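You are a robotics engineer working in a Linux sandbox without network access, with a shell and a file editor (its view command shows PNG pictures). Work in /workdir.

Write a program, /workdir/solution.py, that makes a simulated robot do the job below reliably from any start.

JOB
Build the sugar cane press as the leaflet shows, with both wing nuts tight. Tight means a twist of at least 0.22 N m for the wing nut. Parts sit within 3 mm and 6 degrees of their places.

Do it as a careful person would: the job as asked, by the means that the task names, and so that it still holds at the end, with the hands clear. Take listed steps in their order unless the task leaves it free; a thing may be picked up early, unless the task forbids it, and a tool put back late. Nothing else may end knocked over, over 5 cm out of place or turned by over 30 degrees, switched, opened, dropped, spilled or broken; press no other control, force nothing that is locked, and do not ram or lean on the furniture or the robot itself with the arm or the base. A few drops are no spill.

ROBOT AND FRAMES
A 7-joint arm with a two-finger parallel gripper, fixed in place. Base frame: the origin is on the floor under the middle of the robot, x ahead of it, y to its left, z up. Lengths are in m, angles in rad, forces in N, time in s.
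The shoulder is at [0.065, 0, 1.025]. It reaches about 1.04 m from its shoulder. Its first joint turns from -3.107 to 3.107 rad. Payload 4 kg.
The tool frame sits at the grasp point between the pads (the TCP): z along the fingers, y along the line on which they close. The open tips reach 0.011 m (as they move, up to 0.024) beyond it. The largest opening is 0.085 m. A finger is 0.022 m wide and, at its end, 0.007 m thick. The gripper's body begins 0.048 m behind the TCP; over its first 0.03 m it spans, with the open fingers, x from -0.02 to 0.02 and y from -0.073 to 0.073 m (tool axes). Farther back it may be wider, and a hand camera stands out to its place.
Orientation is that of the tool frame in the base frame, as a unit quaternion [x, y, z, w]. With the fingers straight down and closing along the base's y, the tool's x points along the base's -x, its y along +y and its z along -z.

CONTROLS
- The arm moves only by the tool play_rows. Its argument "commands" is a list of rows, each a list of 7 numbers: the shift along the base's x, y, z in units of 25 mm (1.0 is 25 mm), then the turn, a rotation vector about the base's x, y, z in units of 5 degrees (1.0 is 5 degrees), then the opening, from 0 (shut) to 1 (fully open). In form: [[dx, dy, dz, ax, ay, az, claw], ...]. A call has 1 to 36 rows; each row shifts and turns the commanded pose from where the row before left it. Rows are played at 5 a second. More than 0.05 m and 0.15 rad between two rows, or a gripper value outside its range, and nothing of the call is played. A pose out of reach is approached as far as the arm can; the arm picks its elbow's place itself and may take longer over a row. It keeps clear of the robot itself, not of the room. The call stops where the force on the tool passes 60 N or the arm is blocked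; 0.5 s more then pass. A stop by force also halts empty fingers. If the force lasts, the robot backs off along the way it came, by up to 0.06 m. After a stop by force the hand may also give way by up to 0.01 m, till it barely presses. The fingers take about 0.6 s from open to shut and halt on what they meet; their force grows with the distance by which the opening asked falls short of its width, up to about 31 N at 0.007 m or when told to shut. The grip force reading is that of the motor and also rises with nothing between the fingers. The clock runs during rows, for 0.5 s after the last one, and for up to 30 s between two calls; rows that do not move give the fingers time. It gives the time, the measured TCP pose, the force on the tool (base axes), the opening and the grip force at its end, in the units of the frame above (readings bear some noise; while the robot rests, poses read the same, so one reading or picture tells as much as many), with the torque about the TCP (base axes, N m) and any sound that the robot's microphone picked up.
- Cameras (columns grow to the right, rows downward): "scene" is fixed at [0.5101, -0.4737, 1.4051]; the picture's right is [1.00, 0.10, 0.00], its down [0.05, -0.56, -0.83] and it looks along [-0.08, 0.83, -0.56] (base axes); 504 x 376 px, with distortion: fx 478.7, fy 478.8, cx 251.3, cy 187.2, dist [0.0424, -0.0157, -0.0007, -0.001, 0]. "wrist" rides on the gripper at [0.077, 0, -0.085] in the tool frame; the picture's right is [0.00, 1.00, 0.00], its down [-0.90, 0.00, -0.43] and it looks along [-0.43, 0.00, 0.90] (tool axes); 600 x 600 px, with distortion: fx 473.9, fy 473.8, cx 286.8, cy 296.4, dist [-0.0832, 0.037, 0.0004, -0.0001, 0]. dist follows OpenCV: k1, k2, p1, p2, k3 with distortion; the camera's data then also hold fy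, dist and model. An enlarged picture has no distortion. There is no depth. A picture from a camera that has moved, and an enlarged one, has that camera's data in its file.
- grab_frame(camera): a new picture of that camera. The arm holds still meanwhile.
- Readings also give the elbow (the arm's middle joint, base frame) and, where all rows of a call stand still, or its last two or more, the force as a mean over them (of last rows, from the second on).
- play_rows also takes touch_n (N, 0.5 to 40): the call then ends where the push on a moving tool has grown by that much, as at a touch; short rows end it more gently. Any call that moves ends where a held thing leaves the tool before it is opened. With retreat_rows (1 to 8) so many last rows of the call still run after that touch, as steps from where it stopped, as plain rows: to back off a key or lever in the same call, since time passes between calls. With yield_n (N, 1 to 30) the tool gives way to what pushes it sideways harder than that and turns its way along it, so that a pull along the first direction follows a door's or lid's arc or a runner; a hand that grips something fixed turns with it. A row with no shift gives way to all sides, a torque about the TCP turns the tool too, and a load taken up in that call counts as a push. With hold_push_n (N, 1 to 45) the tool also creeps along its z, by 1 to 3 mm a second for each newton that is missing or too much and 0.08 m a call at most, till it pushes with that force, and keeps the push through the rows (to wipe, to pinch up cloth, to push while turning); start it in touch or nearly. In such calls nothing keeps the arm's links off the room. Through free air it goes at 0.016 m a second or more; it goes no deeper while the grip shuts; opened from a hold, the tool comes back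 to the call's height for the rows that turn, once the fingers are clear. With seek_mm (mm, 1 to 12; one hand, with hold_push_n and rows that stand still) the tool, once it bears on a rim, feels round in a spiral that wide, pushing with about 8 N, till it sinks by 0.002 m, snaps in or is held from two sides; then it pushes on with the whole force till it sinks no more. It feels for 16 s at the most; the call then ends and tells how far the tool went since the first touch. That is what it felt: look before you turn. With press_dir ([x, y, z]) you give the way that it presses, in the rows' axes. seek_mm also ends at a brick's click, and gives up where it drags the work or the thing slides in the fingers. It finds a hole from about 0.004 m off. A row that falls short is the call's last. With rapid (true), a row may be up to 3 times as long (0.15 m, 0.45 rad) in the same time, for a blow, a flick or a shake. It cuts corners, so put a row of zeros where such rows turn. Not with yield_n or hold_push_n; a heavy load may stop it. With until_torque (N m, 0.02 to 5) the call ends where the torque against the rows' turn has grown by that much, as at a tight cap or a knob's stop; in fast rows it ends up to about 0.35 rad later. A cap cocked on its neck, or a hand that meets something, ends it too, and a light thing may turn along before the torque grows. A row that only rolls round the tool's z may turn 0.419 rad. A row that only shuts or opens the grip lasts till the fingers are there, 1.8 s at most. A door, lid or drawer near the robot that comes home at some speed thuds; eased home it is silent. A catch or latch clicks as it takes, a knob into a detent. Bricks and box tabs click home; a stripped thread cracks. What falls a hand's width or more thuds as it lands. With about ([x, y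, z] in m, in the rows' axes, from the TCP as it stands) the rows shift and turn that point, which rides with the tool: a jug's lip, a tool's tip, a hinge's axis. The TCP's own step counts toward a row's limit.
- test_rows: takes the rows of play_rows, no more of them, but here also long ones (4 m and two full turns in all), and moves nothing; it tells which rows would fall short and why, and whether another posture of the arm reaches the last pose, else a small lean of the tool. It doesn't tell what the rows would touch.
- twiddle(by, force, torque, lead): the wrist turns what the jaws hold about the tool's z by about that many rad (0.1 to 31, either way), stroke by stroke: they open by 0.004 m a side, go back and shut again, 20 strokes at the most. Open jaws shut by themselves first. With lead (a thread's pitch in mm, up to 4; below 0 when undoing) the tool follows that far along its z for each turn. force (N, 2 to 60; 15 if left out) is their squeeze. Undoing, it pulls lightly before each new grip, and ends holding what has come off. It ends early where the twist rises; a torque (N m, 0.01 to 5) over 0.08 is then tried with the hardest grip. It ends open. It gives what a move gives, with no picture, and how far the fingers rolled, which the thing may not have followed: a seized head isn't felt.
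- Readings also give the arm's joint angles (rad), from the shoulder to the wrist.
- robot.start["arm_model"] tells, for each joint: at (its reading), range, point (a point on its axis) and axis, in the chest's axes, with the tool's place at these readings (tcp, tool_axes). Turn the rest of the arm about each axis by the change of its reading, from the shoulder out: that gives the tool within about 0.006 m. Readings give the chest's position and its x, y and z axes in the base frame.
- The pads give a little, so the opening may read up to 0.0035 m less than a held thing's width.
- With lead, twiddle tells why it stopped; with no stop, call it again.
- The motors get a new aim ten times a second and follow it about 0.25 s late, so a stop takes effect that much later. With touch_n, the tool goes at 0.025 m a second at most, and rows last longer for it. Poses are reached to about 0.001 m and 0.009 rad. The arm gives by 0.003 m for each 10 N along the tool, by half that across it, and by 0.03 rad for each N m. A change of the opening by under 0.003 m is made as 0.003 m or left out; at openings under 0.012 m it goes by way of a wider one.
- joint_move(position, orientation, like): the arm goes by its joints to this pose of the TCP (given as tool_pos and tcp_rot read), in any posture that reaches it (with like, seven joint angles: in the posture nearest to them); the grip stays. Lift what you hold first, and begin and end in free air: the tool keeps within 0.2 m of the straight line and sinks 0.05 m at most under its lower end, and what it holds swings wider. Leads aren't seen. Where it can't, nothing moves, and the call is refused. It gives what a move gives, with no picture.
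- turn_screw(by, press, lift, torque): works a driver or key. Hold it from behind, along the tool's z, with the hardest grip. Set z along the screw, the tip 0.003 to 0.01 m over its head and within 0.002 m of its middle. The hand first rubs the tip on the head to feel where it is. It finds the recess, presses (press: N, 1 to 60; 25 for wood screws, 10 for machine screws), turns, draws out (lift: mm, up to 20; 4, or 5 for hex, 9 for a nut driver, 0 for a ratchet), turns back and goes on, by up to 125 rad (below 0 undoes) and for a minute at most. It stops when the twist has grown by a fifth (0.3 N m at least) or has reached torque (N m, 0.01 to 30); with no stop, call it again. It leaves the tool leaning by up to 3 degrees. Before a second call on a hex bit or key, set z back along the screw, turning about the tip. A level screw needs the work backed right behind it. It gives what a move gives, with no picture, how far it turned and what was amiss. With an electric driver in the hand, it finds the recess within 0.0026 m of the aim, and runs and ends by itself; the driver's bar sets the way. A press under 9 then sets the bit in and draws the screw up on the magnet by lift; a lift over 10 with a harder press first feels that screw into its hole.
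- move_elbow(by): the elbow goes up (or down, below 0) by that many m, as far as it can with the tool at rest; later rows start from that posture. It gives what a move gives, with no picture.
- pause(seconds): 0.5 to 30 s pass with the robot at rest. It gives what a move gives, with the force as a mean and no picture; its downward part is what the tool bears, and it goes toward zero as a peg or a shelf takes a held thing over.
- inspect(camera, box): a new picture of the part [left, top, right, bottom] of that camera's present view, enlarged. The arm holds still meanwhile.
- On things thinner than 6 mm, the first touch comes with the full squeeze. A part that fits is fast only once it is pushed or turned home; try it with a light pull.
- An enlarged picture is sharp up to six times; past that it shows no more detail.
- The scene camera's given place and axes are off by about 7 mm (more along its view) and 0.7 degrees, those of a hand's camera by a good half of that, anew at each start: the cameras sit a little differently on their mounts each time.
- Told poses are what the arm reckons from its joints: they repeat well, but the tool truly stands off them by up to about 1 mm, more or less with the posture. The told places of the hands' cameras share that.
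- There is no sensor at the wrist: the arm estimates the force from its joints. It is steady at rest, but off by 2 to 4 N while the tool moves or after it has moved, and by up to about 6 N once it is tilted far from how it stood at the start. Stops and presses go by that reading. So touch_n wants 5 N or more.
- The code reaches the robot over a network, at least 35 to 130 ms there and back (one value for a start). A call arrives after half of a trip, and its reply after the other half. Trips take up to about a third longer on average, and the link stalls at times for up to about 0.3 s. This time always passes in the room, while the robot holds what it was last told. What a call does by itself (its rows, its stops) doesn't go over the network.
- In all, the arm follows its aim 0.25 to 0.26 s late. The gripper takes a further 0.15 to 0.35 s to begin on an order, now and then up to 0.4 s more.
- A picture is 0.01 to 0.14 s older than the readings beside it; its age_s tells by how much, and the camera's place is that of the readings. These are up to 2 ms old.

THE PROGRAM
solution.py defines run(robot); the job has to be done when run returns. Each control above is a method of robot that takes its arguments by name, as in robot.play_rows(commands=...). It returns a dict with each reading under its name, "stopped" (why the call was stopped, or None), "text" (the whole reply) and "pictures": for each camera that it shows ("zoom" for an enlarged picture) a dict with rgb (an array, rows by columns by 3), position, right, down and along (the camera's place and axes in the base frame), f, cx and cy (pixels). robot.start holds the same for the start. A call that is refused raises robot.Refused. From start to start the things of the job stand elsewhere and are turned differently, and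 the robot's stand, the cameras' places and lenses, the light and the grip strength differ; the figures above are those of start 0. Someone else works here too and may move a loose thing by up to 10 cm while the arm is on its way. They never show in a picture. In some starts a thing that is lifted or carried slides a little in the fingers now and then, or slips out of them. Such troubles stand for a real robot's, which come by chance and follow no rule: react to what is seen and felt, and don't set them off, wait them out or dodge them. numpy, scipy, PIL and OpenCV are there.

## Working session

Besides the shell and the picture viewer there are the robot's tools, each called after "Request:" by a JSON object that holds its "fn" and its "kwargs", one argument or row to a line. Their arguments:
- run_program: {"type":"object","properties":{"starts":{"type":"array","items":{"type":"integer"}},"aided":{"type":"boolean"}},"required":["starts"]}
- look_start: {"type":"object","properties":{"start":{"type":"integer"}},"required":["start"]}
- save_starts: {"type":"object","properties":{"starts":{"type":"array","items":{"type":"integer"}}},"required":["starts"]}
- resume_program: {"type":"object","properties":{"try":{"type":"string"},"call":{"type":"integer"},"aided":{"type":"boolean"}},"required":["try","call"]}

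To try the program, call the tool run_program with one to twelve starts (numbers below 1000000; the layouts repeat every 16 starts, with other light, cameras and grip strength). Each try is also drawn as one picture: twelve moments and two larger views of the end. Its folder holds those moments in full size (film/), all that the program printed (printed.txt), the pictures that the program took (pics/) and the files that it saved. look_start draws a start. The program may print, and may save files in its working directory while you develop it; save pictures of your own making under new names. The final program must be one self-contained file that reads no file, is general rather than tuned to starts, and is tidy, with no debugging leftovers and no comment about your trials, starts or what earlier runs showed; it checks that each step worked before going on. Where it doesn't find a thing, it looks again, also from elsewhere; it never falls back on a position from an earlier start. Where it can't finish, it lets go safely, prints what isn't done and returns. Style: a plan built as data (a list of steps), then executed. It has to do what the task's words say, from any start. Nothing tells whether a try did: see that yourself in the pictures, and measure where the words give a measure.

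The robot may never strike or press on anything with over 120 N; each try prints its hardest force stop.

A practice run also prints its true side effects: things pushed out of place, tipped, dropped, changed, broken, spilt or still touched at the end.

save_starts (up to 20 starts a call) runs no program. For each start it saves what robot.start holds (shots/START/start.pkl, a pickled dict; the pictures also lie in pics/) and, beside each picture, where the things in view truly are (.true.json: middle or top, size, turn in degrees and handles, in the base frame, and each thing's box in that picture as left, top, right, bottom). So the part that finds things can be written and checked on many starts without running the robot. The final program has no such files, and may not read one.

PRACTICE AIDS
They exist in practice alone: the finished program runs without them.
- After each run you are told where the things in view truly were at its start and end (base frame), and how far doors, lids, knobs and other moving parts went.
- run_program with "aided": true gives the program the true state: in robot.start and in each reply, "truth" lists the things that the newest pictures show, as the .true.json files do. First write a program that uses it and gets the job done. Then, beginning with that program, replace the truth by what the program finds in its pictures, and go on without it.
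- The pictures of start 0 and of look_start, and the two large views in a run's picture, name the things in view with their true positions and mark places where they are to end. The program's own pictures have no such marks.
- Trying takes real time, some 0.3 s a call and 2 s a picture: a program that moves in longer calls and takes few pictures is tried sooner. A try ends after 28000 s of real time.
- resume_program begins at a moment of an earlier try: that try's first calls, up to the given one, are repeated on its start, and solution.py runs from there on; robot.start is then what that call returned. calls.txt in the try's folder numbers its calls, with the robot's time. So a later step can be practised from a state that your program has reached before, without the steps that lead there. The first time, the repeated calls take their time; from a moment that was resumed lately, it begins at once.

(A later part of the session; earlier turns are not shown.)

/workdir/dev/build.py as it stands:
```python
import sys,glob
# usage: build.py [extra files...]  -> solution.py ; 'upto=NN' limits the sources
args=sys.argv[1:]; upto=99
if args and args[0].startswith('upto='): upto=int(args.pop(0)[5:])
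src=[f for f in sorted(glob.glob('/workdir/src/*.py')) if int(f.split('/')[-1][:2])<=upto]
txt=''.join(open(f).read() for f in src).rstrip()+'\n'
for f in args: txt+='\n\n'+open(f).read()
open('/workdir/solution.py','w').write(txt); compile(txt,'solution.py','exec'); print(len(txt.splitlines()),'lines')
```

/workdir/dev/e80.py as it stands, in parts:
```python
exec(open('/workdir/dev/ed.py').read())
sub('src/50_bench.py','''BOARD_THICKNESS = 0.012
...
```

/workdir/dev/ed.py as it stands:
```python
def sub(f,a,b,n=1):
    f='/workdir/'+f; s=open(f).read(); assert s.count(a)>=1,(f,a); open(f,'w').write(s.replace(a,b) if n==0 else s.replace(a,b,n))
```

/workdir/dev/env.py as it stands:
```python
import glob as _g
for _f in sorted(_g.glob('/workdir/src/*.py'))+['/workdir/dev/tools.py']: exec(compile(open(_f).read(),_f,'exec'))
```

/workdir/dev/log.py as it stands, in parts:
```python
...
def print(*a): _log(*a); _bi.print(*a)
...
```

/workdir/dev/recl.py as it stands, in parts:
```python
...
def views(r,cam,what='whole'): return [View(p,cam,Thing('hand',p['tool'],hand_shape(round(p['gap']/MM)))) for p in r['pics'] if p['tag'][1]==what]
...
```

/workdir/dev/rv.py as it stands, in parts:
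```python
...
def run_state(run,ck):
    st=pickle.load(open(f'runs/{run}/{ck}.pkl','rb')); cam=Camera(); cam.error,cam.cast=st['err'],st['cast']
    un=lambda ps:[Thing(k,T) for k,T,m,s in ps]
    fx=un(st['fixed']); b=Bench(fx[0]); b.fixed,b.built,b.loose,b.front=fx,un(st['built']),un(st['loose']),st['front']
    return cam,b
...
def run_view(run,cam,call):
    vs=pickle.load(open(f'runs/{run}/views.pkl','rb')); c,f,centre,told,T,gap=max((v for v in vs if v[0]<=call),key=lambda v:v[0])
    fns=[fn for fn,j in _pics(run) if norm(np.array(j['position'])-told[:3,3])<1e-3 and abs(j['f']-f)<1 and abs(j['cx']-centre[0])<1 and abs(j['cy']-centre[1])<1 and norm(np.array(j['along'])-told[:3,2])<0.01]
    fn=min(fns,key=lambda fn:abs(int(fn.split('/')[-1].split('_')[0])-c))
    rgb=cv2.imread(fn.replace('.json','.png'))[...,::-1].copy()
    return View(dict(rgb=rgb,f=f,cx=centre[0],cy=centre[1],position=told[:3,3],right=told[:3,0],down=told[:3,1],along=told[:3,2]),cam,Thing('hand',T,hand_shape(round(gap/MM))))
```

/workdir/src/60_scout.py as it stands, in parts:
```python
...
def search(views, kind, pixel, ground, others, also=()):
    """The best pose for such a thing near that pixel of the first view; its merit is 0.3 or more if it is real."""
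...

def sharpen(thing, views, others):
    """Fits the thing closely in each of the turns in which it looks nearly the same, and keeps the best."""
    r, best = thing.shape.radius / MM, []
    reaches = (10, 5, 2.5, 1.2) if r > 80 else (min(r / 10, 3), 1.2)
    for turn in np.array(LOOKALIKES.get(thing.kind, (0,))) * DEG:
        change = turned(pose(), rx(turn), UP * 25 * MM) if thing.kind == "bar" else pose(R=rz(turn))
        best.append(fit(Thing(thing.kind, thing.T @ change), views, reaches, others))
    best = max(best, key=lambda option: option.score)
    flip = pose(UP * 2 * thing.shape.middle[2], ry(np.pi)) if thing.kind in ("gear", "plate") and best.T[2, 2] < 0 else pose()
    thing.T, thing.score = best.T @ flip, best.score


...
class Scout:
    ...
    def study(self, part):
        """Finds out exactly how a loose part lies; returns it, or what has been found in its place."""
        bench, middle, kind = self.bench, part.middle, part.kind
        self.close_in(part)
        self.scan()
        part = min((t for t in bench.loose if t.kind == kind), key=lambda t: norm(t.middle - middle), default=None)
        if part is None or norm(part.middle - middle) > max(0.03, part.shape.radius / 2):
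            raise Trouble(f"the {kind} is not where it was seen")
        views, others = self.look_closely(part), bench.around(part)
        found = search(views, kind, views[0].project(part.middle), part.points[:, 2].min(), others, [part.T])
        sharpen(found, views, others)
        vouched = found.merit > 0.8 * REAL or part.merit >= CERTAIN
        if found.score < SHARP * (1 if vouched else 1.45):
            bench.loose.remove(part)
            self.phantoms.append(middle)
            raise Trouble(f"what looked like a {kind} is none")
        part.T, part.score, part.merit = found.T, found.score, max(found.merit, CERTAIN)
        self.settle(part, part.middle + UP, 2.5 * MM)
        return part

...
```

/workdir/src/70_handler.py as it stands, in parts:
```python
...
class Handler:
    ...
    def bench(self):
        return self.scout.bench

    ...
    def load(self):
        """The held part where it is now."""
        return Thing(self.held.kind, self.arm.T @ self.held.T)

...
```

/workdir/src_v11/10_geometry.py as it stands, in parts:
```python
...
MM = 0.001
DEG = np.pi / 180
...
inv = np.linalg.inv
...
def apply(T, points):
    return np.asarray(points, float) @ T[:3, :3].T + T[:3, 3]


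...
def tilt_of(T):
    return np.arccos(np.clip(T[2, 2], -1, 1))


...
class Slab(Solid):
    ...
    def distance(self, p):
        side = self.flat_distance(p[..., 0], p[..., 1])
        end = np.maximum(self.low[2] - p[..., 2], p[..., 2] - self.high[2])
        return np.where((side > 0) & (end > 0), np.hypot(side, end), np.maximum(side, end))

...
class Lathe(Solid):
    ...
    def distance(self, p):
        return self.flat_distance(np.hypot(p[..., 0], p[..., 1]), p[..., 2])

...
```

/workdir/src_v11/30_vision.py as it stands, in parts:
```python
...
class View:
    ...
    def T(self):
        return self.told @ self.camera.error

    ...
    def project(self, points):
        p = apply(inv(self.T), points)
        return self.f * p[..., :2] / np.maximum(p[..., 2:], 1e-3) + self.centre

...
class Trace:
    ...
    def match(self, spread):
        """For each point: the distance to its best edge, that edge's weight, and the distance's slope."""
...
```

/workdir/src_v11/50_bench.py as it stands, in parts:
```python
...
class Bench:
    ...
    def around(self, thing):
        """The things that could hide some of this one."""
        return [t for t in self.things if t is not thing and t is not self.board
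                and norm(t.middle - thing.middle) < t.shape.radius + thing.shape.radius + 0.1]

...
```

View /tmp/m.png

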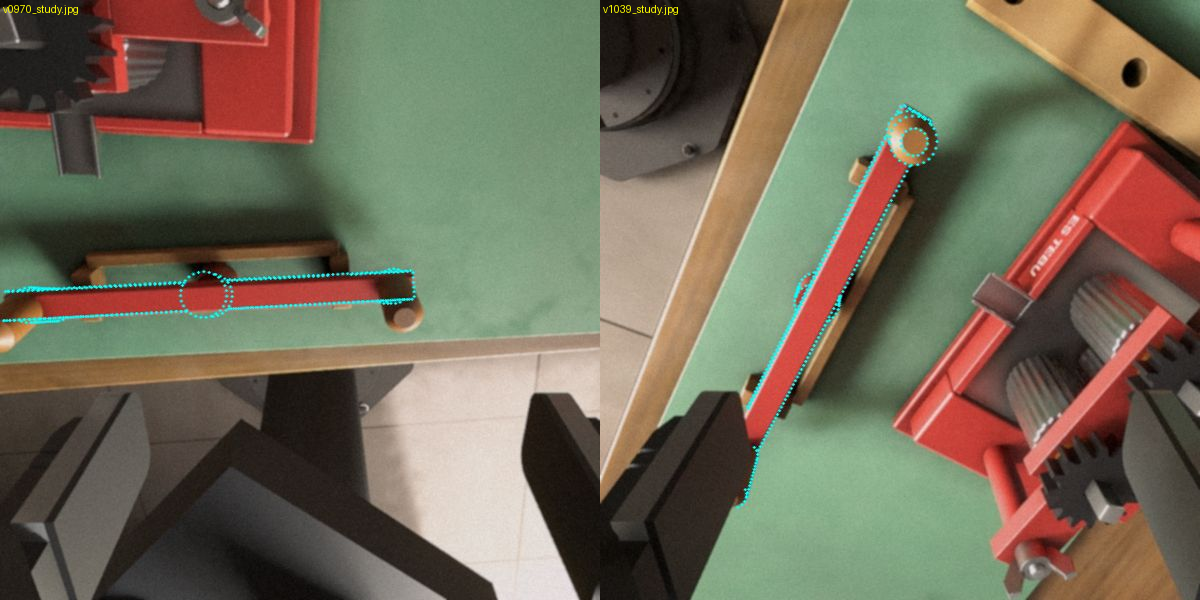

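```bash
cd /workdir; python3 - <<'EOF'
exec(open('/workdir/dev/ed.py').read())
sub('src/60_scout.py','''def sharpen(thing, views, others):
    """Fits the thing closely in each of the turns in which it looks nearly the same, and keeps the best."""''','''def sharpen(thing, views, others, board):
    """Fits the thing closely in each of the turns in which it looks nearly the same, and keeps the likeliest."""''')
sub('src/60_scout.py','''    best = max(best, key=lambda option: option.score)
''','''    best = max(best, key=lambda option: option.score * (0.8 if board.distance(option.points).min() < -4 * MM else 1))
''')
sub('src/60_scout.py','sharpen(found, views, others)','sharpen(found, views, others, bench.board)')
EOF
cat > dev/w3.py <<'EOF'
exec(open('/workdir/dev/rv.py').read())
import re
np.set_printoptions(precision=0,suppress=True)
for run in ['080_start132','080_start127','080_start122','080_start126']:
    L=open(f'runs/{run}/log.txt').read().splitlines()
    cks=sorted(int(f.split('ck')[-1][:-4]) for f in glob.glob(f'runs/{run}/ck*.pkl'))
    cam,b=run_state(run,f'ck{cks[-1]}'); bar=[t for t in b.loose if t.kind=='bar'][0]
    vs=pickle.load(open(f'runs/{run}/views.pkl','rb'))
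    for l in L:
        m=re.match(r'\[\d+s c(\d+)\]\s+study bar .*tilt (\d+) \[\s*(\S+)\s+(\S+)\s+(\S+)\s*\]',l)
        if m:
            c=int(m[1]); two=[v[0] for v in vs if v[0]<=c][-2:]; views=[run_view(run,cam,k) for k in two]
            mid=apply(b.board.T,np.array([float(m[3]),float(m[4]),25])*MM)
            others=b.around(bar); f=search(views,'bar',views[0].project(mid),b.top,others,[bar.T]); t0=tilt_of(f.T)/DEG
            sharpen(f,views,others,b.board); print(run,c,'logged tilt',m[2],'search',round(t0),'now',round(tilt_of(f.T)/DEG),round(f.score,2),apply(inv(b.board.T),f.T[:3,3])*1000)
EOF
python3 dev/w3.py
```

```text
080_start132 970 logged tilt 156 search 1 now 1 0.57 [  -1. -116.   -0.]
080_start132 1039 logged tilt 0 search 0 now 0 0.61 [  -1. -115.    2.]
080_start127 892 logged tilt 0 search 0 now 0 0.66 [-157.  -26.    1.]
080_start127 956 logged tilt 119 search 119 now 119 0.69 [-172.  -27.   42.]
080_start127 1001 logged tilt 92 search 92 now 92 0.67 [-308.    0.   14.]
080_start127 1030 logged tilt 0 search 0 now 0 0.65 [-346.  -45.    1.]
080_start122 1153 logged tilt 0 search 0 now 0 0.65 [   0. -116.    1.]
080_start122 1187 logged tilt 0 search 0 now 0 0.64 [  -1. -117.    1.]
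080_start126 816 logged tilt 0 search 0 now 0 0.66 [  -0. -116.    1.]
```

```bash
cd /workdir; rm -rf src_v12; cp -r src src_v12; python3 dev/build.py; python3 -m pyflakes solution.py 2>&1 | head; python3 -c "import ast;ast.parse(open('solution.py').read())"; grep -nE "open\(|pickle|_say|truth|imwrite" solution.py; awk 'length>135' solution.py | wc -l
```

```text
2163 lines
python3.13: No module named pyflakes
0
```

Request:
{"fn": "run_program", "kwargs": {
  "starts": [125,133,134,135,136,137,138,139,140,141,142,143]
}}

```text
start 125: the program ran to its end; ended at 1109 s after 894 calls; force stops 0; side effects: none; picture: runs/081_start125/film.png
truly, at the start (base frame, m): red press base middle [0.553, 0.074, 0.817], turned -4.0 degrees; brass bush middle [0.632, 0.19, 0.762], turned 61.0 degrees; brass bush middle [0.337, 0.169, 0.762], turned -108.0 degrees; fluted roller middle [0.489, 0.343, 0.816], turned 70.0 degrees; iron gear middle [0.454, -0.16, 0.758], turned -169.0 degrees; brass bush middle [0.615, 0.463, 0.753], turned 161.0 degrees; brass bush middle [0.363, 0.415, 0.762], turned -74.0 degrees; fluted roller middle [0.515, 0.281, 0.816], turned 92.0 degrees; iron gear middle [0.407, -0.365, 0.758], turned -58.0 degrees; brass bush middle [0.63, 0.384, 0.762], turned 31.0 degrees; brass bush middle [0.612, 0.247, 0.762], turned 7.0 degrees; fluted roller middle [0.56, 0.22, 0.818], turned -90.0 degrees; iron gear middle [0.404, -0.234, 0.758], turned -25.0 degrees; red top plate middle [0.615, -0.25, 0.766], turned -90.0 degrees; turning bar middle [0.385, 0.02, 0.787], turned -90.0 degrees; wing nut middle [0.678, -0.095, 0.75], turned -39.0 degrees
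truly, at the end (base frame, m): red press base middle [0.553, 0.074, 0.817], turned -4.0 degrees; fluted roller middle [0.583, 0.066, 0.84], turned 7.0 degrees; iron gear middle [0.555, 0.1, 0.882], turned -95.0 degrees; fluted roller middle [0.521, 0.07, 0.84], turned 97.0 degrees; iron gear middle [0.583, 0.067, 0.882], turned -83.0 degrees; iron gear middle [0.521, 0.07, 0.882], turned 97.0 degrees; red top plate middle [0.553, 0.084, 0.862], turned -4.0 degrees; turning bar middle [0.555, 0.1, 0.923], turned -4.0 degrees; wing nut middle [0.462, 0.091, 0.879], turned -40.0 degrees; wing nut middle [0.645, 0.077, 0.879], turned 136.0 degrees; green work board middle [0.5, 0.02, 0.756], turned -90.0 degrees; bar rest middle [0.389, 0.02, 0.762], turned -90.0 degrees; cane press leaflet middle [0.84, 0.262, 0.873], turned -98.0 degrees
The press is built.

start 133: the program ran to its end; ended at 1637 s after 1310 calls; force stops 0; side effects: none; picture: runs/081_start133/film.png
truly, at the start (base frame, m): red press base middle [0.585, 0.12, 0.817], turned -90.0 degrees; brass bush middle [0.494, 0.573, 0.753], turned -171.0 degrees; brass bush middle [0.594, 0.598, 0.75], turned -16.0 degrees; fluted roller middle [0.426, 0.464, 0.816], turned 54.0 degrees; iron gear middle [0.373, 0.036, 0.755], turned 17.0 degrees; brass bush middle [0.689, 0.528, 0.762], turned -116.0 degrees; brass bush middle [0.594, 0.462, 0.762], turned 71.0 degrees; fluted roller middle [0.54, 0.43, 0.773], turned 1.0 degrees; iron gear middle [0.427, -0.046, 0.758], turned -97.0 degrees; brass bush middle [0.709, 0.464, 0.762], turned -64.0 degrees; brass bush middle [0.669, 0.298, 0.762], turned 124.0 degrees; fluted roller middle [0.655, 0.376, 0.816], turned -109.0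 degrees; iron gear middle [0.583, -0.171, 0.758], turned 169.0 degrees; red top plate middle [0.665, -0.15, 0.766], turned -90.0 degrees; turning bar middle [0.435, 0.12, 0.787], turned -90.0 degrees; wing nut middle [0.437, -0.249, 0.76], turned -80.0 degrees
truly, at the end (base frame, m): red press base middle [0.585, 0.12, 0.817], turned -90.0 degrees; fluted roller middle [0.58, 0.151, 0.84], turned 11.0 degrees; iron gear middle [0.579, 0.09, 0.882], turned 11.0 degrees; fluted roller middle [0.579, 0.09, 0.84], turned 11.0 degrees; iron gear middle [0.611, 0.12, 0.882], turned -93.0 degrees; iron gear middle [0.58, 0.151, 0.882], turned 103.0 degrees; red top plate middle [0.595, 0.12, 0.862], turned -90.0 degrees; turning bar middle [0.611, 0.121, 0.923], turned -90.0 degrees; wing nut middle [0.595, 0.028, 0.879], turned 55.0 degrees; wing nut middle [0.595, 0.212, 0.879], turned 68.0 degrees; green work board middle [0.55, 0.12, 0.756], turned -90.0 degrees; bar rest middle [0.439, 0.12, 0.762], turned -90.0 degrees; cane press leaflet middle [0.876, 0.383, 0.873], turned -92.0 degrees
To fit the upper back bush: the bush is not in the fingers.
To fit the upper left bush: the bush is not in the fingers.
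To put on the left wing nut: the nut is not in the fingers.
To put on the right wing nut: the nut is not in the fingers.
The press is built.

start 134: the program ran to its end; ended at 1430 s after 1190 calls; force stops 0; side effects: none; picture: runs/081_start134/film.png
truly, at the start (base frame, m): red press base middle [0.486, -0.034, 0.817], turned -89.0 degrees; brass bush middle [0.285, 0.183, 0.762], turned -143.0 degrees; brass bush middle [0.294, 0.237, 0.762], turned 82.0 degrees; fluted roller middle [0.485, 0.255, 0.816], turned 171.0 degrees; iron gear middle [0.377, -0.225, 0.758], turned -142.0 degrees; brass bush middle [0.398, 0.346, 0.762], turned 57.0 degrees; brass bush middle [0.488, 0.353, 0.762], turned -4.0 degrees; fluted roller middle [0.567, 0.389, 0.816], turned -23.0 degrees; iron gear middle [0.277, -0.257, 0.756], turned -135.0 degrees; brass bush middle [0.542, 0.3, 0.762], turned 156.0 degrees; brass bush middle [0.613, 0.246, 0.762], turned -46.0 degrees; fluted roller middle [0.562, 0.151, 0.816], turned 128.0 degrees; iron gear middle [0.43, -0.406, 0.758], turned -104.0 degrees; red top plate middle [0.568, -0.303, 0.766], turned -89.0 degrees; turning bar middle [0.336, -0.036, 0.787], turned -89.0 degrees; wing nut middle [0.597, -0.045, 0.76], turned -144.0 degrees
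truly, at the end (base frame, m): red press base middle [0.486, -0.034, 0.817], turned -89.0 degrees; fluted roller middle [0.481, -0.003, 0.84], turned 101.0 degrees; iron gear middle [0.513, -0.034, 0.882], turned -89.0 degrees; fluted roller middle [0.481, -0.066, 0.84], turned -79.0 degrees; iron gear middle [0.482, -0.066, 0.882], turned -169.0 degrees; iron gear middle [0.481, -0.002, 0.882], turned -78.0 degrees; red top plate middle [0.497, -0.034, 0.862], turned -89.0 degrees; turning bar middle [0.513, -0.034, 0.923], turned -90.0 degrees; wing nut middle [0.495, 0.058, 0.879], turned 59.0 degrees; wing nut middle [0.497, -0.126, 0.879], turned 55.0 degrees; green work board middle [0.451, -0.034, 0.756], turned -89.0 degrees; bar rest middle [0.34, -0.036, 0.762], turned -89.0 degrees; cane press leaflet middle [0.774, 0.219, 0.873], turned -94.0 degrees
To fit the lower back bush: the bush is not in the fingers.
To fit the upper back bush: the bush is not in the fingers.
To fit the right gear: the gear is not in the fingers.
To fit the right gear: the gear is not in the fingers.
The press is built.

start 135: the program ran to its end; ended at 1345 s after 1012 calls; force stops 0; side effects: none; picture: runs/081_start135/film.png
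truly, at the start (base frame, m): red press base middle [0.535, 0.12, 0.817], turned -90.0 degrees; brass bush middle [0.553, 0.524, 0.762], turned 120.0 degrees; brass bush middle [0.364, 0.459, 0.762], turned -37.0 degrees; fluted roller middle [0.412, 0.376, 0.816], turned 139.0 degrees; iron gear middle [0.655, 0.165, 0.758], turned 167.0 degrees; brass bush middle [0.495, 0.456, 0.762], turned -122.0 degrees; brass bush middle [0.32, 0.387, 0.753], turned -105.0 degrees; fluted roller middle [0.458, 0.26, 0.773], turned -55.0 degrees; iron gear middle [0.503, -0.277, 0.758], turned -156.0 degrees; brass bush middle [0.617, 0.332, 0.762], turned -50.0 degrees; brass bush middle [0.641, 0.397, 0.762], turned 64.0 degrees; fluted roller middle [0.65, 0.474, 0.816], turned 30.0 degrees; iron gear middle [0.418, -0.221, 0.758], turned 119.0 degrees; red top plate middle [0.615, -0.15, 0.766], turned -90.0 degrees; turning bar middle [0.385, 0.12, 0.787], turned -90.0 degrees; wing nut middle [0.322, 0.089, 0.75], turned 23.0 degrees
truly, at the end (base frame, m): red press base middle [0.534, 0.12, 0.817], turned -90.0 degrees; iron gear middle [0.561, 0.12, 0.882], turned -179.0 degrees; fluted roller middle [0.529, 0.089, 0.84], turned 12.0 degrees; iron gear middle [0.529, 0.089, 0.882], turned -79.0 degrees; fluted roller middle [0.529, 0.151, 0.84], turned 11.0 degrees; iron gear middle [0.529, 0.151, 0.882], turned 101.0 degrees; red top plate middle [0.544, 0.119, 0.862], turned -90.0 degrees; turning bar middle [0.561, 0.12, 0.923], turned -90.0 degrees; wing nut middle [0.544, 0.212, 0.879], turned -126.0 degrees; wing nut middle [0.544, 0.028, 0.879], turned -131.0 degrees; green work board middle [0.5, 0.12, 0.756], turned -90.0 degrees; bar rest middle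 [0.389, 0.12, 0.762], turned -90.0 degrees; cane press leaflet middle [0.827, 0.388, 0.873], turned -87.0 degrees
To fit the upper left bush: the bush is not in the fingers.
The press is built.

start 136: the program ran to its end; ended at 1253 s after 1145 calls; force stops 0; side effects: none; picture: runs/081_start136/film.png
truly, at the start (base frame, m): red press base middle [0.539, 0.082, 0.817], turned -81.0 degrees; brass bush middle [0.343, 0.544, 0.75], turned -105.0 degrees; brass bush middle [0.285, 0.438, 0.762], turned -24.0 degrees; fluted roller middle [0.271, 0.299, 0.804], turned 0.0 degrees; iron gear middle [0.376, -0.306, 0.758], turned 136.0 degrees; brass bush middle [0.397, 0.475, 0.762], turned -139.0 degrees; brass bush middle [0.463, 0.476, 0.762], turned 17.0 degrees; fluted roller middle [0.493, 0.357, 0.816], turned -77.0 degrees; iron gear middle [0.441, -0.095, 0.758], turned -9.0 degrees; brass bush middle [0.582, 0.265, 0.762], turned -38.0 degrees; brass bush middle [0.537, 0.424, 0.762], turned 0.0 degrees; fluted roller middle [0.581, 0.337, 0.816], turned 138.0 degrees; iron gear middle [0.314, -0.208, 0.758], turned -90.0 degrees; red top plate middle [0.565, -0.2, 0.766], turned -90.0 degrees; turning bar middle [0.335, 0.07, 0.787], turned -90.0 degrees; wing nut middle [0.294, -0.127, 0.76], turned -106.0 degrees
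truly, at the end (base frame, m): red press base middle [0.539, 0.083, 0.817], turned -81.0 degrees; fluted roller middle [0.538, 0.052, 0.84], turned -70.0 degrees; iron gear middle [0.539, 0.052, 0.882], turned -159.0 degrees; fluted roller middle [0.529, 0.113, 0.84], turned -69.0 degrees; iron gear middle [0.565, 0.088, 0.882], turned 8.0 degrees; iron gear middle [0.529, 0.113, 0.882], turned -69.0 degrees; red top plate middle [0.549, 0.085, 0.862], turned -81.0 degrees; turning bar middle [0.565, 0.088, 0.923], turned -80.0 degrees; wing nut middle [0.564, -0.006, 0.879], turned -116.0 degrees; wing nut middle [0.534, 0.175, 0.879], turned -114.0 degrees; green work board middle [0.45, 0.07, 0.756], turned -90.0 degrees; bar rest middle [0.339, 0.07, 0.762], turned -90.0 degrees; cane press leaflet middle [0.813, 0.299, 0.873], turned -82.0 degrees
The press is built.

start 137: the program ran to its end; ended at 1266 s after 947 calls; force stops 0; side effects: none; picture: runs/081_start137/film.png
truly, at the start (base frame, m): red press base middle [0.329, 0.428, 0.817], turned -45.0 degrees; brass bush middle [-0.073, 0.547, 0.762], turned 110.0 degrees; brass bush middle [-0.033, 0.65, 0.762], turned 92.0 degrees; fluted roller middle [0.215, 0.5, 0.8], turned -143.0 degrees; iron gear middle [0.484, 0.142, 0.758], turned 138.0 degrees; brass bush middle [0.137, 0.781, 0.762], turned -108.0 degrees; brass bush middle [0.014, 0.747, 0.753], turned -76.0 degrees; fluted roller middle [0.034, 0.443, 0.816], turned -164.0 degrees; iron gear middle [0.468, 0.293, 0.758], turned 44.0 degrees; brass bush middle [0.203, 0.711, 0.762], turned -101.0 degrees; brass bush middle [0.095, 0.697, 0.762], turned -45.0 degrees; fluted roller middle [0.256, 0.686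, 0.773], turned -35.0 degrees; iron gear middle [0.616, 0.118, 0.758], turned 48.0 degrees; red top plate middle [0.576, 0.293, 0.766], turned -45.0 degrees; turning bar middle [0.223, 0.322, 0.787], turned -45.0 degrees; wing nut middle [0.508, 0.048, 0.76], turned -37.0 degrees
truly, at the end (base frame, m): red press base middle [0.329, 0.427, 0.817], turned -45.0 degrees; fluted roller middle [0.303, 0.445, 0.84], turned 56.0 degrees; iron gear middle [0.348, 0.402, 0.882], turned -124.0 degrees; iron gear middle [0.347, 0.445, 0.882], turned 47.0 degrees; fluted roller middle [0.347, 0.402, 0.84], turned -33.0 degrees; iron gear middle [0.303, 0.445, 0.882], turned 56.0 degrees; red top plate middle [0.336, 0.435, 0.862], turned -45.0 degrees; turning bar middle [0.347, 0.446, 0.923], turned -45.0 degrees; wing nut middle [0.401, 0.369, 0.879], turned 102.0 degrees; wing nut middle [0.271, 0.499, 0.879], turned -68.0 degrees; green work board middle [0.304, 0.403, 0.756], turned -45.0 degrees; bar rest middle [0.225, 0.324, 0.762], turned -45.0 degrees; cane press leaflet middle [0.361, 0.822, 0.873], turned -48.0 degrees
The press is built.

start 138: the program ran to its end; ended at 1270 s after 1058 calls; force stops 0; side effects: none; picture: runs/081_start138/film.png
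truly, at the start (base frame, m): red press base middle [0.585, 0.12, 0.817], turned -90.0 degrees; brass bush middle [0.382, 0.501, 0.762], turned -80.0 degrees; brass bush middle [0.662, 0.567, 0.753], turned 51.0 degrees; fluted roller middle [0.415, 0.439, 0.816], turned 60.0 degrees; iron gear middle [0.538, -0.079, 0.758], turned 48.0 degrees; brass bush middle [0.548, 0.482, 0.762], turned 101.0 degrees; brass bush middle [0.504, 0.546, 0.762], turned 173.0 degrees; fluted roller middle [0.433, 0.366, 0.816], turned -52.0 degrees; iron gear middle [0.376, -0.043, 0.757], turned 77.0 degrees; brass bush middle [0.627, 0.453, 0.762], turned -177.0 degrees; brass bush middle [0.664, 0.382, 0.762], turned -16.0 degrees; fluted roller middle [0.694, 0.487, 0.816], turned -117.0 degrees; iron gear middle [0.563, -0.317, 0.755], turned -43.0 degrees; red top plate middle [0.665, -0.15, 0.766], turned -90.0 degrees; turning bar middle [0.435, 0.12, 0.787], turned -90.0 degrees; wing nut middle [0.563, -0.161, 0.76], turned -152.0 degrees
truly, at the end (base frame, m): red press base middle [0.584, 0.12, 0.817], turned -90.0 degrees; fluted roller middle [0.579, 0.15, 0.84], turned 11.0 degrees; iron gear middle [0.61, 0.119, 0.882], turned -1.0 degrees; iron gear middle [0.579, 0.15, 0.882], turned 101.0 degrees; fluted roller middle [0.579, 0.088, 0.84], turned -169.0 degrees; iron gear middle [0.579, 0.088, 0.882], turned 101.0 degrees; red top plate middle [0.595, 0.12, 0.862], turned -90.0 degrees; turning bar middle [0.61, 0.119, 0.923], turned -90.0 degrees; wing nut middle [0.595, 0.212, 0.879], turned 54.0 degrees; wing nut middle [0.594, 0.028, 0.879], turned -125.0 degrees; green work board middle [0.55, 0.12, 0.756], turned -90.0 degrees; bar rest middle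 [0.439, 0.12, 0.762], turned -90.0 degrees; cane press leaflet middle [0.874, 0.363, 0.873], turned -81.0 degrees
The press is built.

start 139: the program ran to its end; ended at 1360 s after 1081 calls; force stops 0; side effects: none; picture: runs/081_start139/film.png
truly, at the start (base frame, m): red press base middle [0.4, 0.361, 0.817], turned -44.0 degrees; brass bush middle [0.149, 0.696, 0.762], turned -171.0 degrees; brass bush middle [0.192, 0.534, 0.762], turned 78.0 degrees; fluted roller middle [0.068, 0.413, 0.816], turned -107.0 degrees; iron gear middle [0.606, 0.14, 0.758], turned -158.0 degrees; brass bush middle [0.136, 0.439, 0.762], turned 120.0 degrees; brass bush middle [0.143, 0.625, 0.762], turned 118.0 degrees; fluted roller middle [-0.111, 0.592, 0.761], turned 46.0 degrees; iron gear middle [0.51, 0.113, 0.758], turned -24.0 degrees; brass bush middle [0.29, 0.586, 0.762], turned 51.0 degrees; brass bush middle [0.23, 0.684, 0.762], turned 77.0 degrees; fluted roller middle [0.382, 0.549, 0.773], turned -71.0 degrees; iron gear middle [0.681, 0.02, 0.754], turned 72.0 degrees; red top plate middle [0.649, 0.23, 0.766], turned -44.0 degrees; turning bar middle [0.295, 0.254, 0.787], turned -44.0 degrees; wing nut middle [0.56, -0.017, 0.76], turned 96.0 degrees
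truly, at the end (base frame, m): red press base middle [0.399, 0.361, 0.817], turned -44.0 degrees; iron gear middle [0.373, 0.379, 0.882], turned 146.0 degrees; fluted roller middle [0.417, 0.334, 0.84], turned -33.0 degrees; iron gear middle [0.417, 0.379, 0.882], turned 45.0 degrees; fluted roller middle [0.373, 0.379, 0.84], turned 57.0 degrees; iron gear middle [0.417, 0.335, 0.882], turned -123.0 degrees; red top plate middle [0.406, 0.368, 0.862], turned -44.0 degrees; turning bar middle [0.418, 0.379, 0.923], turned -44.0 degrees; wing nut middle [0.472, 0.304, 0.879], turned -84.0 degrees; wing nut middle [0.341, 0.432, 0.879], turned 103.0 degrees; green work board middle [0.375, 0.336, 0.756], turned -44.0 degrees; bar rest middle [0.297, 0.257, 0.762], turned -44.0 degrees; cane press leaflet middle [0.464, 0.736, 0.873], turned -51.0 degrees
The press is built.

start 140: the program ran to its end; ended at 1295 s after 1058 calls; force stops 0; side effects: none; picture: runs/081_start140/film.png
truly, at the start (base frame, m): red press base middle [0.35, 0.437, 0.817], turned 154.0 degrees; brass bush middle [0.052, 0.653, 0.762], turned 177.0 degrees; brass bush middle [-0.039, 0.521, 0.762], turned -46.0 degrees; fluted roller middle [0.085, 0.366, 0.804], turned 7.0 degrees; iron gear middle [0.43, 0.245, 0.758], turned 153.0 degrees; brass bush middle [0.077, 0.53, 0.762], turned 54.0 degrees; brass bush middle [-0.006, 0.488, 0.762], turned 127.0 degrees; fluted roller middle [0.144, 0.638, 0.816], turned -72.0 degrees; iron gear middle [0.509, 0.219, 0.758], turned -45.0 degrees; brass bush middle [0.124, 0.75, 0.762], turned -98.0 degrees; brass bush middle [0.236, 0.665, 0.762], turned -164.0 degrees; fluted roller middle [0.205, 0.587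, 0.818], turned -45.0 degrees; iron gear middle [0.576, 0.09, 0.758], turned -107.0 degrees; red top plate middle [0.576, 0.293, 0.766], turned -45.0 degrees; turning bar middle [0.223, 0.322, 0.787], turned -45.0 degrees; wing nut middle [0.474, 0.31, 0.76], turned -71.0 degrees
truly, at the end (base frame, m): red press base middle [0.35, 0.438, 0.817], turned 154.0 degrees; fluted roller middle [0.381, 0.43, 0.84], turned -15.0 degrees; iron gear middle [0.339, 0.416, 0.882], turned 153.0 degrees; fluted roller middle [0.325, 0.458, 0.84], turned -105.0 degrees; iron gear middle [0.381, 0.43, 0.882], turned -105.0 degrees; fluted roller middle [0.339, 0.415, 0.84], turned -28.0 degrees; iron gear middle [0.325, 0.458, 0.882], turned -15.0 degrees; red top plate middle [0.346, 0.429, 0.862], turned 154.0 degrees; turning bar middle [0.339, 0.416, 0.923], turned -26.0 degrees; wing nut middle [0.428, 0.388, 0.879], turned 121.0 degrees; wing nut middle [0.263, 0.47, 0.879], turned 116.0 degrees; green work board middle [0.304, 0.403, 0.756], turned -45.0 degrees; bar rest middle [0.226, 0.325, 0.762], turned -45.0 degrees
The press is built.

start 141: the program ran to its end; ended at 1345 s after 1052 calls; force stops 0; side effects: none; picture: runs/081_start141/film.png
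truly, at the start (base frame, m): red press base middle [0.553, 0.074, 0.817], turned -4.0 degrees; brass bush middle [0.632, 0.19, 0.762], turned 61.0 degrees; brass bush middle [0.337, 0.169, 0.762], turned -108.0 degrees; fluted roller middle [0.489, 0.343, 0.816], turned 70.0 degrees; iron gear middle [0.454, -0.16, 0.758], turned -169.0 degrees; brass bush middle [0.615, 0.463, 0.753], turned 161.0 degrees; brass bush middle [0.363, 0.415, 0.762], turned -74.0 degrees; fluted roller middle [0.515, 0.281, 0.816], turned 92.0 degrees; iron gear middle [0.407, -0.365, 0.758], turned -58.0 degrees; brass bush middle [0.63, 0.384, 0.762], turned 31.0 degrees; brass bush middle [0.612, 0.247, 0.762], turned 7.0 degrees; fluted roller middle [0.56, 0.22, 0.818], turned -90.0 degrees; iron gear middle [0.404, -0.234, 0.758], turned -25.0 degrees; red top plate middle [0.615, -0.25, 0.766], turned -90.0 degrees; turning bar middle [0.385, 0.02, 0.787], turned -90.0 degrees; wing nut middle [0.678, -0.095, 0.75], turned -39.0 degrees
truly, at the end (base frame, m): red press base middle [0.553, 0.074, 0.817], turned -4.0 degrees; fluted roller middle [0.583, 0.066, 0.84], turned 7.0 degrees; iron gear middle [0.554, 0.099, 0.882], turned -93.0 degrees; fluted roller middle [0.522, 0.071, 0.84], turned 97.0 degrees; iron gear middle [0.584, 0.065, 0.882], turned -83.0 degrees; fluted roller middle [0.554, 0.1, 0.84], turned -94.0 degrees; iron gear middle [0.522, 0.071, 0.882], turned 98.0 degrees; red top plate middle [0.554, 0.084, 0.862], turned -4.0 degrees; turning bar middle [0.555, 0.1, 0.923], turned -4.0 degrees; wing nut middle [0.462, 0.091, 0.879], turned -43.0 degrees; wing nut middle [0.646, 0.078, 0.879], turned 133.0 degrees; green work board middle [0.5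, 0.02, 0.756], turned -90.0 degrees; bar rest middle [0.389, 0.02, 0.762], turned -90.0 degrees; cane press leaflet middle [0.84, 0.262, 0.873], turned -98.0 degrees
To fit the lower left bush: the bush is not where it was seen.
To fit the top plate: the plate is not in the fingers.
To put on the right wing nut: the nut is not in the fingers.
The press is built.

start 142: the program ran to its end; ended at 1255 s after 930 calls; force stops 0; side effects: none; picture: runs/081_start142/film.png
truly, at the start (base frame, m): red press base middle [0.485, -0.08, 0.817], turned -90.0 degrees; brass bush middle [0.335, 0.257, 0.762], turned 176.0 degrees; brass bush middle [0.592, 0.025, 0.762], turned 108.0 degrees; fluted roller middle [0.293, 0.108, 0.816], turned -160.0 degrees; iron gear middle [0.474, -0.297, 0.758], turned -90.0 degrees; brass bush middle [0.426, 0.4, 0.75], turned -137.0 degrees; brass bush middle [0.29, 0.201, 0.762], turned 125.0 degrees; fluted roller middle [0.423, 0.292, 0.816], turned -168.0 degrees; iron gear middle [0.432, -0.36, 0.758], turned 87.0 degrees; brass bush middle [0.556, 0.197, 0.762], turned 99.0 degrees; brass bush middle [0.51, 0.275, 0.762], turned -90.0 degrees; fluted roller middle [0.606, 0.112, 0.816], turned 136.0 degrees; iron gear middle [0.329, -0.291, 0.758], turned 7.0 degrees; red top plate middle [0.565, -0.35, 0.766], turned -90.0 degrees; turning bar middle [0.335, -0.08, 0.787], turned -90.0 degrees; wing nut middle [0.32, -0.364, 0.76], turned -50.0 degrees
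truly, at the end (base frame, m): red press base middle [0.485, -0.08, 0.817], turned -90.0 degrees; fluted roller middle [0.48, -0.048, 0.84], turned -169.0 degrees; iron gear middle [0.479, -0.112, 0.882], turned 10.0 degrees; fluted roller middle [0.479, -0.111, 0.84], turned -170.0 degrees; iron gear middle [0.479, -0.048, 0.882], turned 101.0 degrees; iron gear middle [0.512, -0.081, 0.882], turned -1.0 degrees; red top plate middle [0.496, -0.079, 0.862], turned -90.0 degrees; turning bar middle [0.512, -0.081, 0.923], turned -90.0 degrees; wing nut middle [0.495, 0.012, 0.879], turned -126.0 degrees; wing nut middle [0.495, -0.172, 0.879], turned -133.0 degrees; green work board middle [0.45, -0.08, 0.756], turned -90.0 degrees; bar rest middle [0.339, -0.08, 0.762], turned -90.0 degrees
To fit the lower left bush: the bush is not in the fingers.
To fit the back gear: the gear is not in the fingers.
The press is built.

start 143: the program ran to its end; ended at 1307 s after 953 calls; force stops 0; side effects: none; picture: runs/081_start143/film.png
truly, at the start (base frame, m): red press base middle [0.365, 0.39, 0.817], turned -45.0 degrees; brass bush middle [0.153, 0.602, 0.762], turned -134.0 degrees; brass bush middle [0.001, 0.499, 0.762], turned -8.0 degrees; fluted roller middle [0.077, 0.529, 0.773], turned 42.0 degrees; iron gear middle [0.424, 0.499, 0.758], turned -50.0 degrees; brass bush middle [0.15, 0.301, 0.753], turned 11.0 degrees; brass bush middle [0.12, 0.716, 0.762], turned -168.0 degrees; fluted roller middle [0.052, 0.617, 0.816], turned -19.0 degrees; iron gear middle [0.504, 0.423, 0.758], turned -60.0 degrees; brass bush middle [0.208, 0.68, 0.762], turned 11.0 degrees; brass bush middle [0.134, 0.66, 0.762], turned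 -45.0 degrees; fluted roller middle [0.279, 0.64, 0.816], turned 103.0 degrees; iron gear middle [0.521, 0.13, 0.758], turned -101.0 degrees; red top plate middle [0.612, 0.254, 0.766], turned -45.0 degrees; turning bar middle [0.211, 0.458, 0.787], turned 42.0 degrees; wing nut middle [0.361, 0.157, 0.76], turned 30.0 degrees
truly, at the end (base frame, m): red press base middle [0.365, 0.39, 0.817], turned -45.0 degrees; fluted roller middle [0.383, 0.363, 0.84], turned -33.0 degrees; iron gear middle [0.384, 0.408, 0.882], turned -45.0 degrees; fluted roller middle [0.339, 0.407, 0.84], turned -33.0 degrees; iron gear middle [0.338, 0.407, 0.882], turned -34.0 degrees; iron gear middle [0.383, 0.364, 0.882], turned 55.0 degrees; red top plate middle [0.372, 0.396, 0.862], turned -45.0 degrees; turning bar middle [0.384, 0.408, 0.923], turned 135.0 degrees; wing nut middle [0.308, 0.462, 0.879], turned -78.0 degrees; wing nut middle [0.437, 0.331, 0.879], turned 102.0 degrees; green work board middle [0.34, 0.365, 0.756], turned -45.0 degrees; bar rest middle [0.261, 0.287, 0.762], turned -45.0 degrees; cane press leaflet middle [0.412, 0.753, 0.873], turned -53.0 degrees
The press is built.
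```

```bash
cd /workdir; ls dev; cat > dev/w4.py <<'EOF'
import re,glob
for f in sorted(glob.glob('runs/07[178]_*/log.txt')+glob.glob('runs/080_*/log.txt')):
    L=open(f).read().split('== tighten')[1:]
    s=f.split('/')[1][-8:]
    for blk in L:
        blk=blk.split('== fit')[0].splitlines()
        k=[i for i,l in enumerate(blk) if 'roll 0.30' in l]
        if not k: continue
        j=max(i for i in range(k[0]) if 'YAW' in blk[i])
        seq=[]
        for l in blk[j:]:
            if 'YAW' in l: seq.append(l.split('YAW')[1].strip())
            m=re.search(r'roll 1.00 .* M \[(.*?)\]',l)
            if m: seq.append('('+m[1].split(',')[2].strip()+')')
        s+='   | '+' '.join(seq)
    print(s)
EOF
python3 dev/w4.py
```

```text
b1.py
b2.py
b3.py
b4.py
b5.py
board0.py
build.py
c1.py
c2.py
c3.py
c4.py
cam0.pkl
ckpath
d1.py
dims.py
dims2.py
drop.py
e80.py
ed.py
env.py
ev.sh
f1.py
f2.py
f3.py
f4.py
f5.py
f6.py
f7.py
found16.pkl
found17.pkl
found18.pkl
found19.pkl
found20.pkl
found21.pkl
found22.pkl
found23.pkl
found24.pkl
found25.pkl
found26.pkl
found27.pkl
found28.pkl
found29.pkl
found30.pkl
found31.pkl
hand.py
leaf0.py
lib0.py
lib1.py
log.py
mont.py
n1.py
nutstat.py
nutstat2.py
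nutstat3.py
p1.py
p2.py
p3.py
p4.py
p5.py
p6.py
p7.py
prep16.pkl
prep17.pkl
prep18.pkl
prep19.pkl
prep20.pkl
prep21.pkl
prep22.pkl
prep23.pkl
prep24.pkl
prep25.pkl
prep26.pkl
prep27.pkl
prep28.pkl
prep29.pkl
prep30.pkl
prep31.pkl
q1.py
q2.py
q3.py
q4.py
q5.py
r1.py
rec.py
recl.py
rv.py
s1.py
s2.py
sel.sh
shapes0.py
solution_before.py
stuck17.pkl
stuck31.pkl
t1.py
t10.py
t2.py
t3.py
t4.py
t5.py
t6.py
t7.py
t8.py
t9.py
tl.py
tools.py
tp.py
w1.py
w2.py
w3.py
x1.py
x2.py
x3.py
x4.py
xlib.py
_start75   | -16 (-0.07) -32   | -19 (0.09) -25 (0.24) -42
_start77   | -16 (0.17) -26 (0.18) -38   | -24 (0.17) -24 (0.33) -34
_start78   | 7 (0.07) -29   | -12 (0.19) -36
_start79   | -18 (0.32) -29 (0.41) -39   | -17 (0.28) -28 (0.21) -38
_start80   | -19 (0.38) -33 (0.38) -36   | -17 (0.25) -32 (0.35) -36
_start81   | -13 (0.21) -24 (0.28) -43   | -19 (0.07) -30 (0.41) -32
_start82   | -8 (0.15) -27   | -13 (-0.02) -29
_start83   | -15 (0.17) -38   | -13 (0.16) -27 (0.13) -38
_start84   | -15 (0.23) -32   | -19 (0.56) -37
_start88   | -17 (-0.15) -27 (-0.22) -34   | -21 (-0.07) -33 (0.03) -33
_start89   | -9 (0.18) -22 (0.13) -37   | 80 (-0.02) 8 -13 (0.19) -31
_start92   | -18 (0.25) -36   | -20 (0.15) -27 (0.31) -38
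_start85
_start86   | -81 (0.06) 27 -11 (0.43) -33   | -5 (0.2) -35
_start87   | -2 (0.22) -35   | -3 (0.36) -30
_start90   | -16 (0.36) -32   | -8 (0.32) -29
_start91   | -18 (0.32) -30 (0.24) -31   | -15 (0.16) -32
_start93   | 43 (-0.09) -31 -7 (0.16) -34   | -8 (0.07) -32
_start94
_start95   | -17 (0.33) -27 (0.47) -34   | -16 (0.48) -29 (0.24) -30
_start96   | -18 (0.09) -31 (0.17) -31   | -18 (0.04) -26 (-0.04) -33
_start97   | -20 (0.26) -37   | -18 (0.13) -33
_start98   | -19 (0.22) -38   | -19 (0.2) -35
_start99   | -20 (0.28) -35 (0.43) -39   | -16 (0.28) -36
start101   | -12 (0.25) -33   | -22 (0.23) -27 (0.16) -35
start102   | -23 (0.28) -33 (0.19) -36   | -24 (0.26) -29 (0.16) -31
start103   | -18 (0.11) -31 (0.07) -34   | -21 (0.21) -32 (0.09) -33
start104   | -14 (0.25) -27 (0.28) -35   | -16 (0.16) -33
start105   | -16 (0.18) -28 (0.03) -30   | -22 (0.22) -34 (0.12) -34
start106   | -20 (-0.07) -22 (-0.05) -34   | -23 (-0.01) -29 (0.29) -39
start107   | -17 (0.18) -33   | -20 (0.05) -34 (0.19) -35
start108   | -17 (0.31) -30 (0.35) -39   | -16 (0.22) -31
start109   | -17 (0.11) -28 (0.21) -38   | -15 (0.12) -31
start110   | -17 (0.22) -39   | -19 (0.17) -38
start111   | -11 (0.32) -36   | -19 (0.29) -43
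_start94   | -19 (0.16) -30 (0.22) -36   | -21 (0.25) -29 (0.11) -33
start118   | -24 (0.31) -34 (0.26) -39   | -23 (0.22) -35 (0.22) -34
start122   | -25 (0.08) -27 (0.05) -41   | -28 (0.13) -33 (0.15) -40
start124   | -30 (0.21) -31 (0.12) -32   | -17 (0.45) -40
start125
start126   | -22 (0.35) -29 (0.29) -32   | -20 (0.38) -37
start127   | -24 (0.21) -33 (0.27) -44   | -16 (0.17) -29 (0.16) -31
start128   | -18 (0.25) -31 (0.36) -33   | -16 (0.36) -31 (0.49) -36
start129   | -13 (0.35) -33   | -10 (0.41) -43
start130   | -20 (0.26) -33 (0.22) -34   | -22 (0.27) -29 (0.36) -36
start131   | -22 (0.13) -30 (0.38) -37   | -11 (0.06) -30
start132   | -25 (0.34) -35 (0.23) -35   | -25 (0.11) -35 (0.37) -36
_start85   | -17 (0.25) -37   | -19 (0.35) -35
```

```bash
cd /workdir; awk '/== tighten the left/{p=1} /== tighten the right/{p=0} p' runs/080_start131/log.txt | cut -c1-220 | tail -22; ls runs | head -70 | tr '\n' ' '
```

```text
[714s c623]    roll 2.63 gap 38.0>38.0 F [ 3.  -1.1 -1.5] M [0.32, -0.12, -0.05] q7 -0.81 q3 1.23 gf 35.1
[724s c628]    roll 3.02 gap 38.0>38.0 F [ 0.   2.6 -1.2] M [0.31, -0.15, -0.09] q7 -0.78 q3 1.08 gf 34.8
[736s c633]    roll 3.07 gap 38.0>38.0 F [-4.3 -2.3 -1.3] M [0.42, -0.17, 0.09] q7 -0.77 q3 0.94 gf 35.3
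[745s c638]    roll 3.07 gap 38.0>38.0 F [ 0.6 -2.   0. ] M [0.26, -0.12, 0.04] q7 -0.80 q3 0.81 gf 35.2
[755s c643]    roll 3.09 gap 38.0>38.0 F [ 5.   0.6 -0.4] M [0.4, 0.0, 0.1] q7 -0.92 q3 0.48 gf 35.0
[765s c648]    roll 3.14 gap 38.0>38.0 F [ 4.6  4.  -0.2] M [0.16, 0.39, -0.02] q7 -0.78 q3 0.73 gf 34.9
[775s c653]    roll 3.14 gap 38.0>38.0 F [ 0.3  3.5 -0.2] M [0.2, 0.01, 0.07] q7 -0.79 q3 0.70 gf 35.0
[785s c658]    roll 3.14 gap 38.0>38.0 F [ 1.  -2.8  0.3] M [0.14, 0.03, -0.06] q7 -0.81 q3 0.67 gf 35.9
[796s c663]    roll 3.14 gap 38.0>38.0 F [-0.3 -0.5 -4. ] M [0.26, -0.14, -0.07] q7 -0.77 q3 0.77 gf 35.2
[806s c668]    roll 3.13 gap 38.0>38.0 F [ 2.5  2.2 -1. ] M [0.4, 0.01, 0.04] q7 -0.59 q3 1.03 gf 35.8
[816s c673]    roll 3.14 gap 38.0>38.0 F [ 1.2  0.  -3.9] M [0.14, 0.03, -0.07] q7 -0.80 q3 0.68 gf 35.3
[826s c678]    call play_rows stop: stopped in row 10: the torque grew by the amount asked; the commanded pose is now the meas F [-0.7  0.6 -0.2] gap 38.0 q3 0.47 
[826s c678]    roll 3.14 gap 38.0>38.0 F [-0.7  0.6 -0.2] M [0.03, -0.25, -0.2] q7 -0.42 q3 0.47 gf 34.1
[827s c680]    nut [ 0.1 -0.1 -0. ] yaw 5.3 lean [0. 0.] height -0.0 YAW -22
[833s c684]    roll 0.30 gap 16.8>15.9 F [ 0.7  0.2 -2.1] M [-0.1, 0.05, -0.05] q7 0.29 q3 -0.72 gf 35.9
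[837s c685]    call play_rows stop: stopped in row 10: the torque grew by the amount asked; the commanded pose is now the meas F [-0.1 -0.8 -1. ] gap 15.9 q3 -0.64 
[837s c685]    roll 1.00 gap 15.9>15.9 F [-0.1 -0.8 -1. ] M [0.32, 0.02, 0.13] q7 0.02 q3 -0.64 gf 35.8
[838s c687]    nut [-0.  -0.4  0.2] yaw 171.7 lean [0. 0.] height 0.2 YAW -30
[843s c691]    roll 0.30 gap 16.8>16.5 F [-3.2 -0.6  1.1] M [0.08, -0.02, 0.0] q7 0.18 q3 -0.67 gf 35.4
[847s c692]    call play_rows stop: stopped in row 10: the torque grew by the amount asked; the commanded pose is now the meas F [-1.9  0.2 -0.7] gap 16.5 q3 -0.58 
[847s c692]    roll 1.00 gap 16.5>16.5 F [-1.9  0.2 -0.7] M [0.05, -0.15, 0.38] q7 -0.09 q3 -0.58 gf 35.7
[848s c694]    nut [-0.2 -0.1 -0.1] yaw -6.9 lean [0. 0.] height 0.1 YAW -37
002_start0 003_start0 004_start0 005_start0 006_start0 007_start0 009_start0 010_start6 011_start6 012_start6 013_start6 014_start6 015_start6 016_start6 017_start6 018_start6 019_start6 020_start6 021_start16 022_start17 022_start18 022_start19 022_start20 022_start21 022_start22 022_start23 022_start24 023_start25 023_start26 023_start27 023_start28 023_start29 023_start30 023_start31 024_start3 025_start3 026_start3 027_start3 028_start3 029_start3 030_start3 031_start3 032_start3 033_start3 034_start3 035_start3 036_start3 037_start32 037_start33 037_start34 037_start36 038_start36 039_start0 040_start0 041_start35 041_start37 041_start38 041_start39 041_start40 041_start41 041_start42 041_start43 041_start44 041_start45 041_start46 041_start47 042_start0 044_start38 045_start38 046_start38 
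```

```bash
cd /workdir; cat dev/n1.py | head -60; echo ----; cat dev/nutstat3.py | head -30; grep -rlE "N m" runs/*/printed.txt | head; grep -hE "twist|torque" runs/081_start133/calls.txt | head -5; awk 'NR>=1' runs/081_start137/calls.txt | sed -n 1,3p
```

```text
exec(open('dev/env.py').read())
import re
for d in sorted(glob.glob('runs/037*')+glob.glob('runs/041*')):
    cks=sorted(glob.glob(d+'/ck*.pkl'),key=lambda f:int(re.findall(r'\d+',f)[-1])); t=open(d+'/printed.txt').read()
    m=re.search(r'c(\d+)\] == tighten the left',t)
    if not m: continue
    out=d[-2:]+' gf '+re.search(r'roll .* gf (\S+)',t)[1]
    for f in (f'{d}/ck{m[1]}.pkl',cks[-1]):
        st=pickle.load(open(f,'rb')); B=st['built'][0][1]
        out+=' | '+str([round(wrap(yaw_of(inv(B)@T),np.pi)/DEG) for k,T,*_ in st['built'] if k=='nut'])
    print(out)
----
import glob,re,sys
from collections import Counter,defaultdict
rows=[]
for f in sorted(glob.glob('runs/0[5-9]*/log.txt')):
    plan=put=None; last=None; g=''
    for l in open(f):
        m=re.search(r'study (\w+) score .* moved (\S+) tilt (\d+) \[(.*?)\] yaw (\S+)',l)
        if m:
            if put and m[1]=='nut' and plan: rows.append((f[5:-8],t,last,plan,put,int(m[3]),m[2],g))
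            put=plan=None; last=(m[1],int(m[3])); continue
        m=re.search(r'plan w([\d.]+) play \S+ lean (\d+) up (\w+)',l)
        if m and last and last[0]=='nut': plan=(m[1],m[2],m[3]); continue
        if 'recover' in l or '==' in l: plan=put=None
        if 'guarded6' in l: g=l.split('guarded6')[1].strip()
        m=re.search(r'^\[(\d+)s c(\d+)\]   put \[(.*?)\] yaw (\S+)',l)
        if m and plan: put=([round(float(x)) for x in m[3].split()[:2]],round(float(m[4]))); t=m[2]
st=defaultdict(Counter)
for r in rows: st[(round(r[2][1],-1),r[3][0][:2],r[3][2])][round(r[5],-1)]+=1
for k in sorted(st): print(k,dict(st[k]))
for r in rows:
    if r[3][0]=='11.9' and r[3][2]=='35': print(r[0],r[1],r[3][1],r[4],'->',r[5],r[6],r[7])
1 1.5 s joint_move
2 6.4 s play_rows
3 7.2 s play_rows
```

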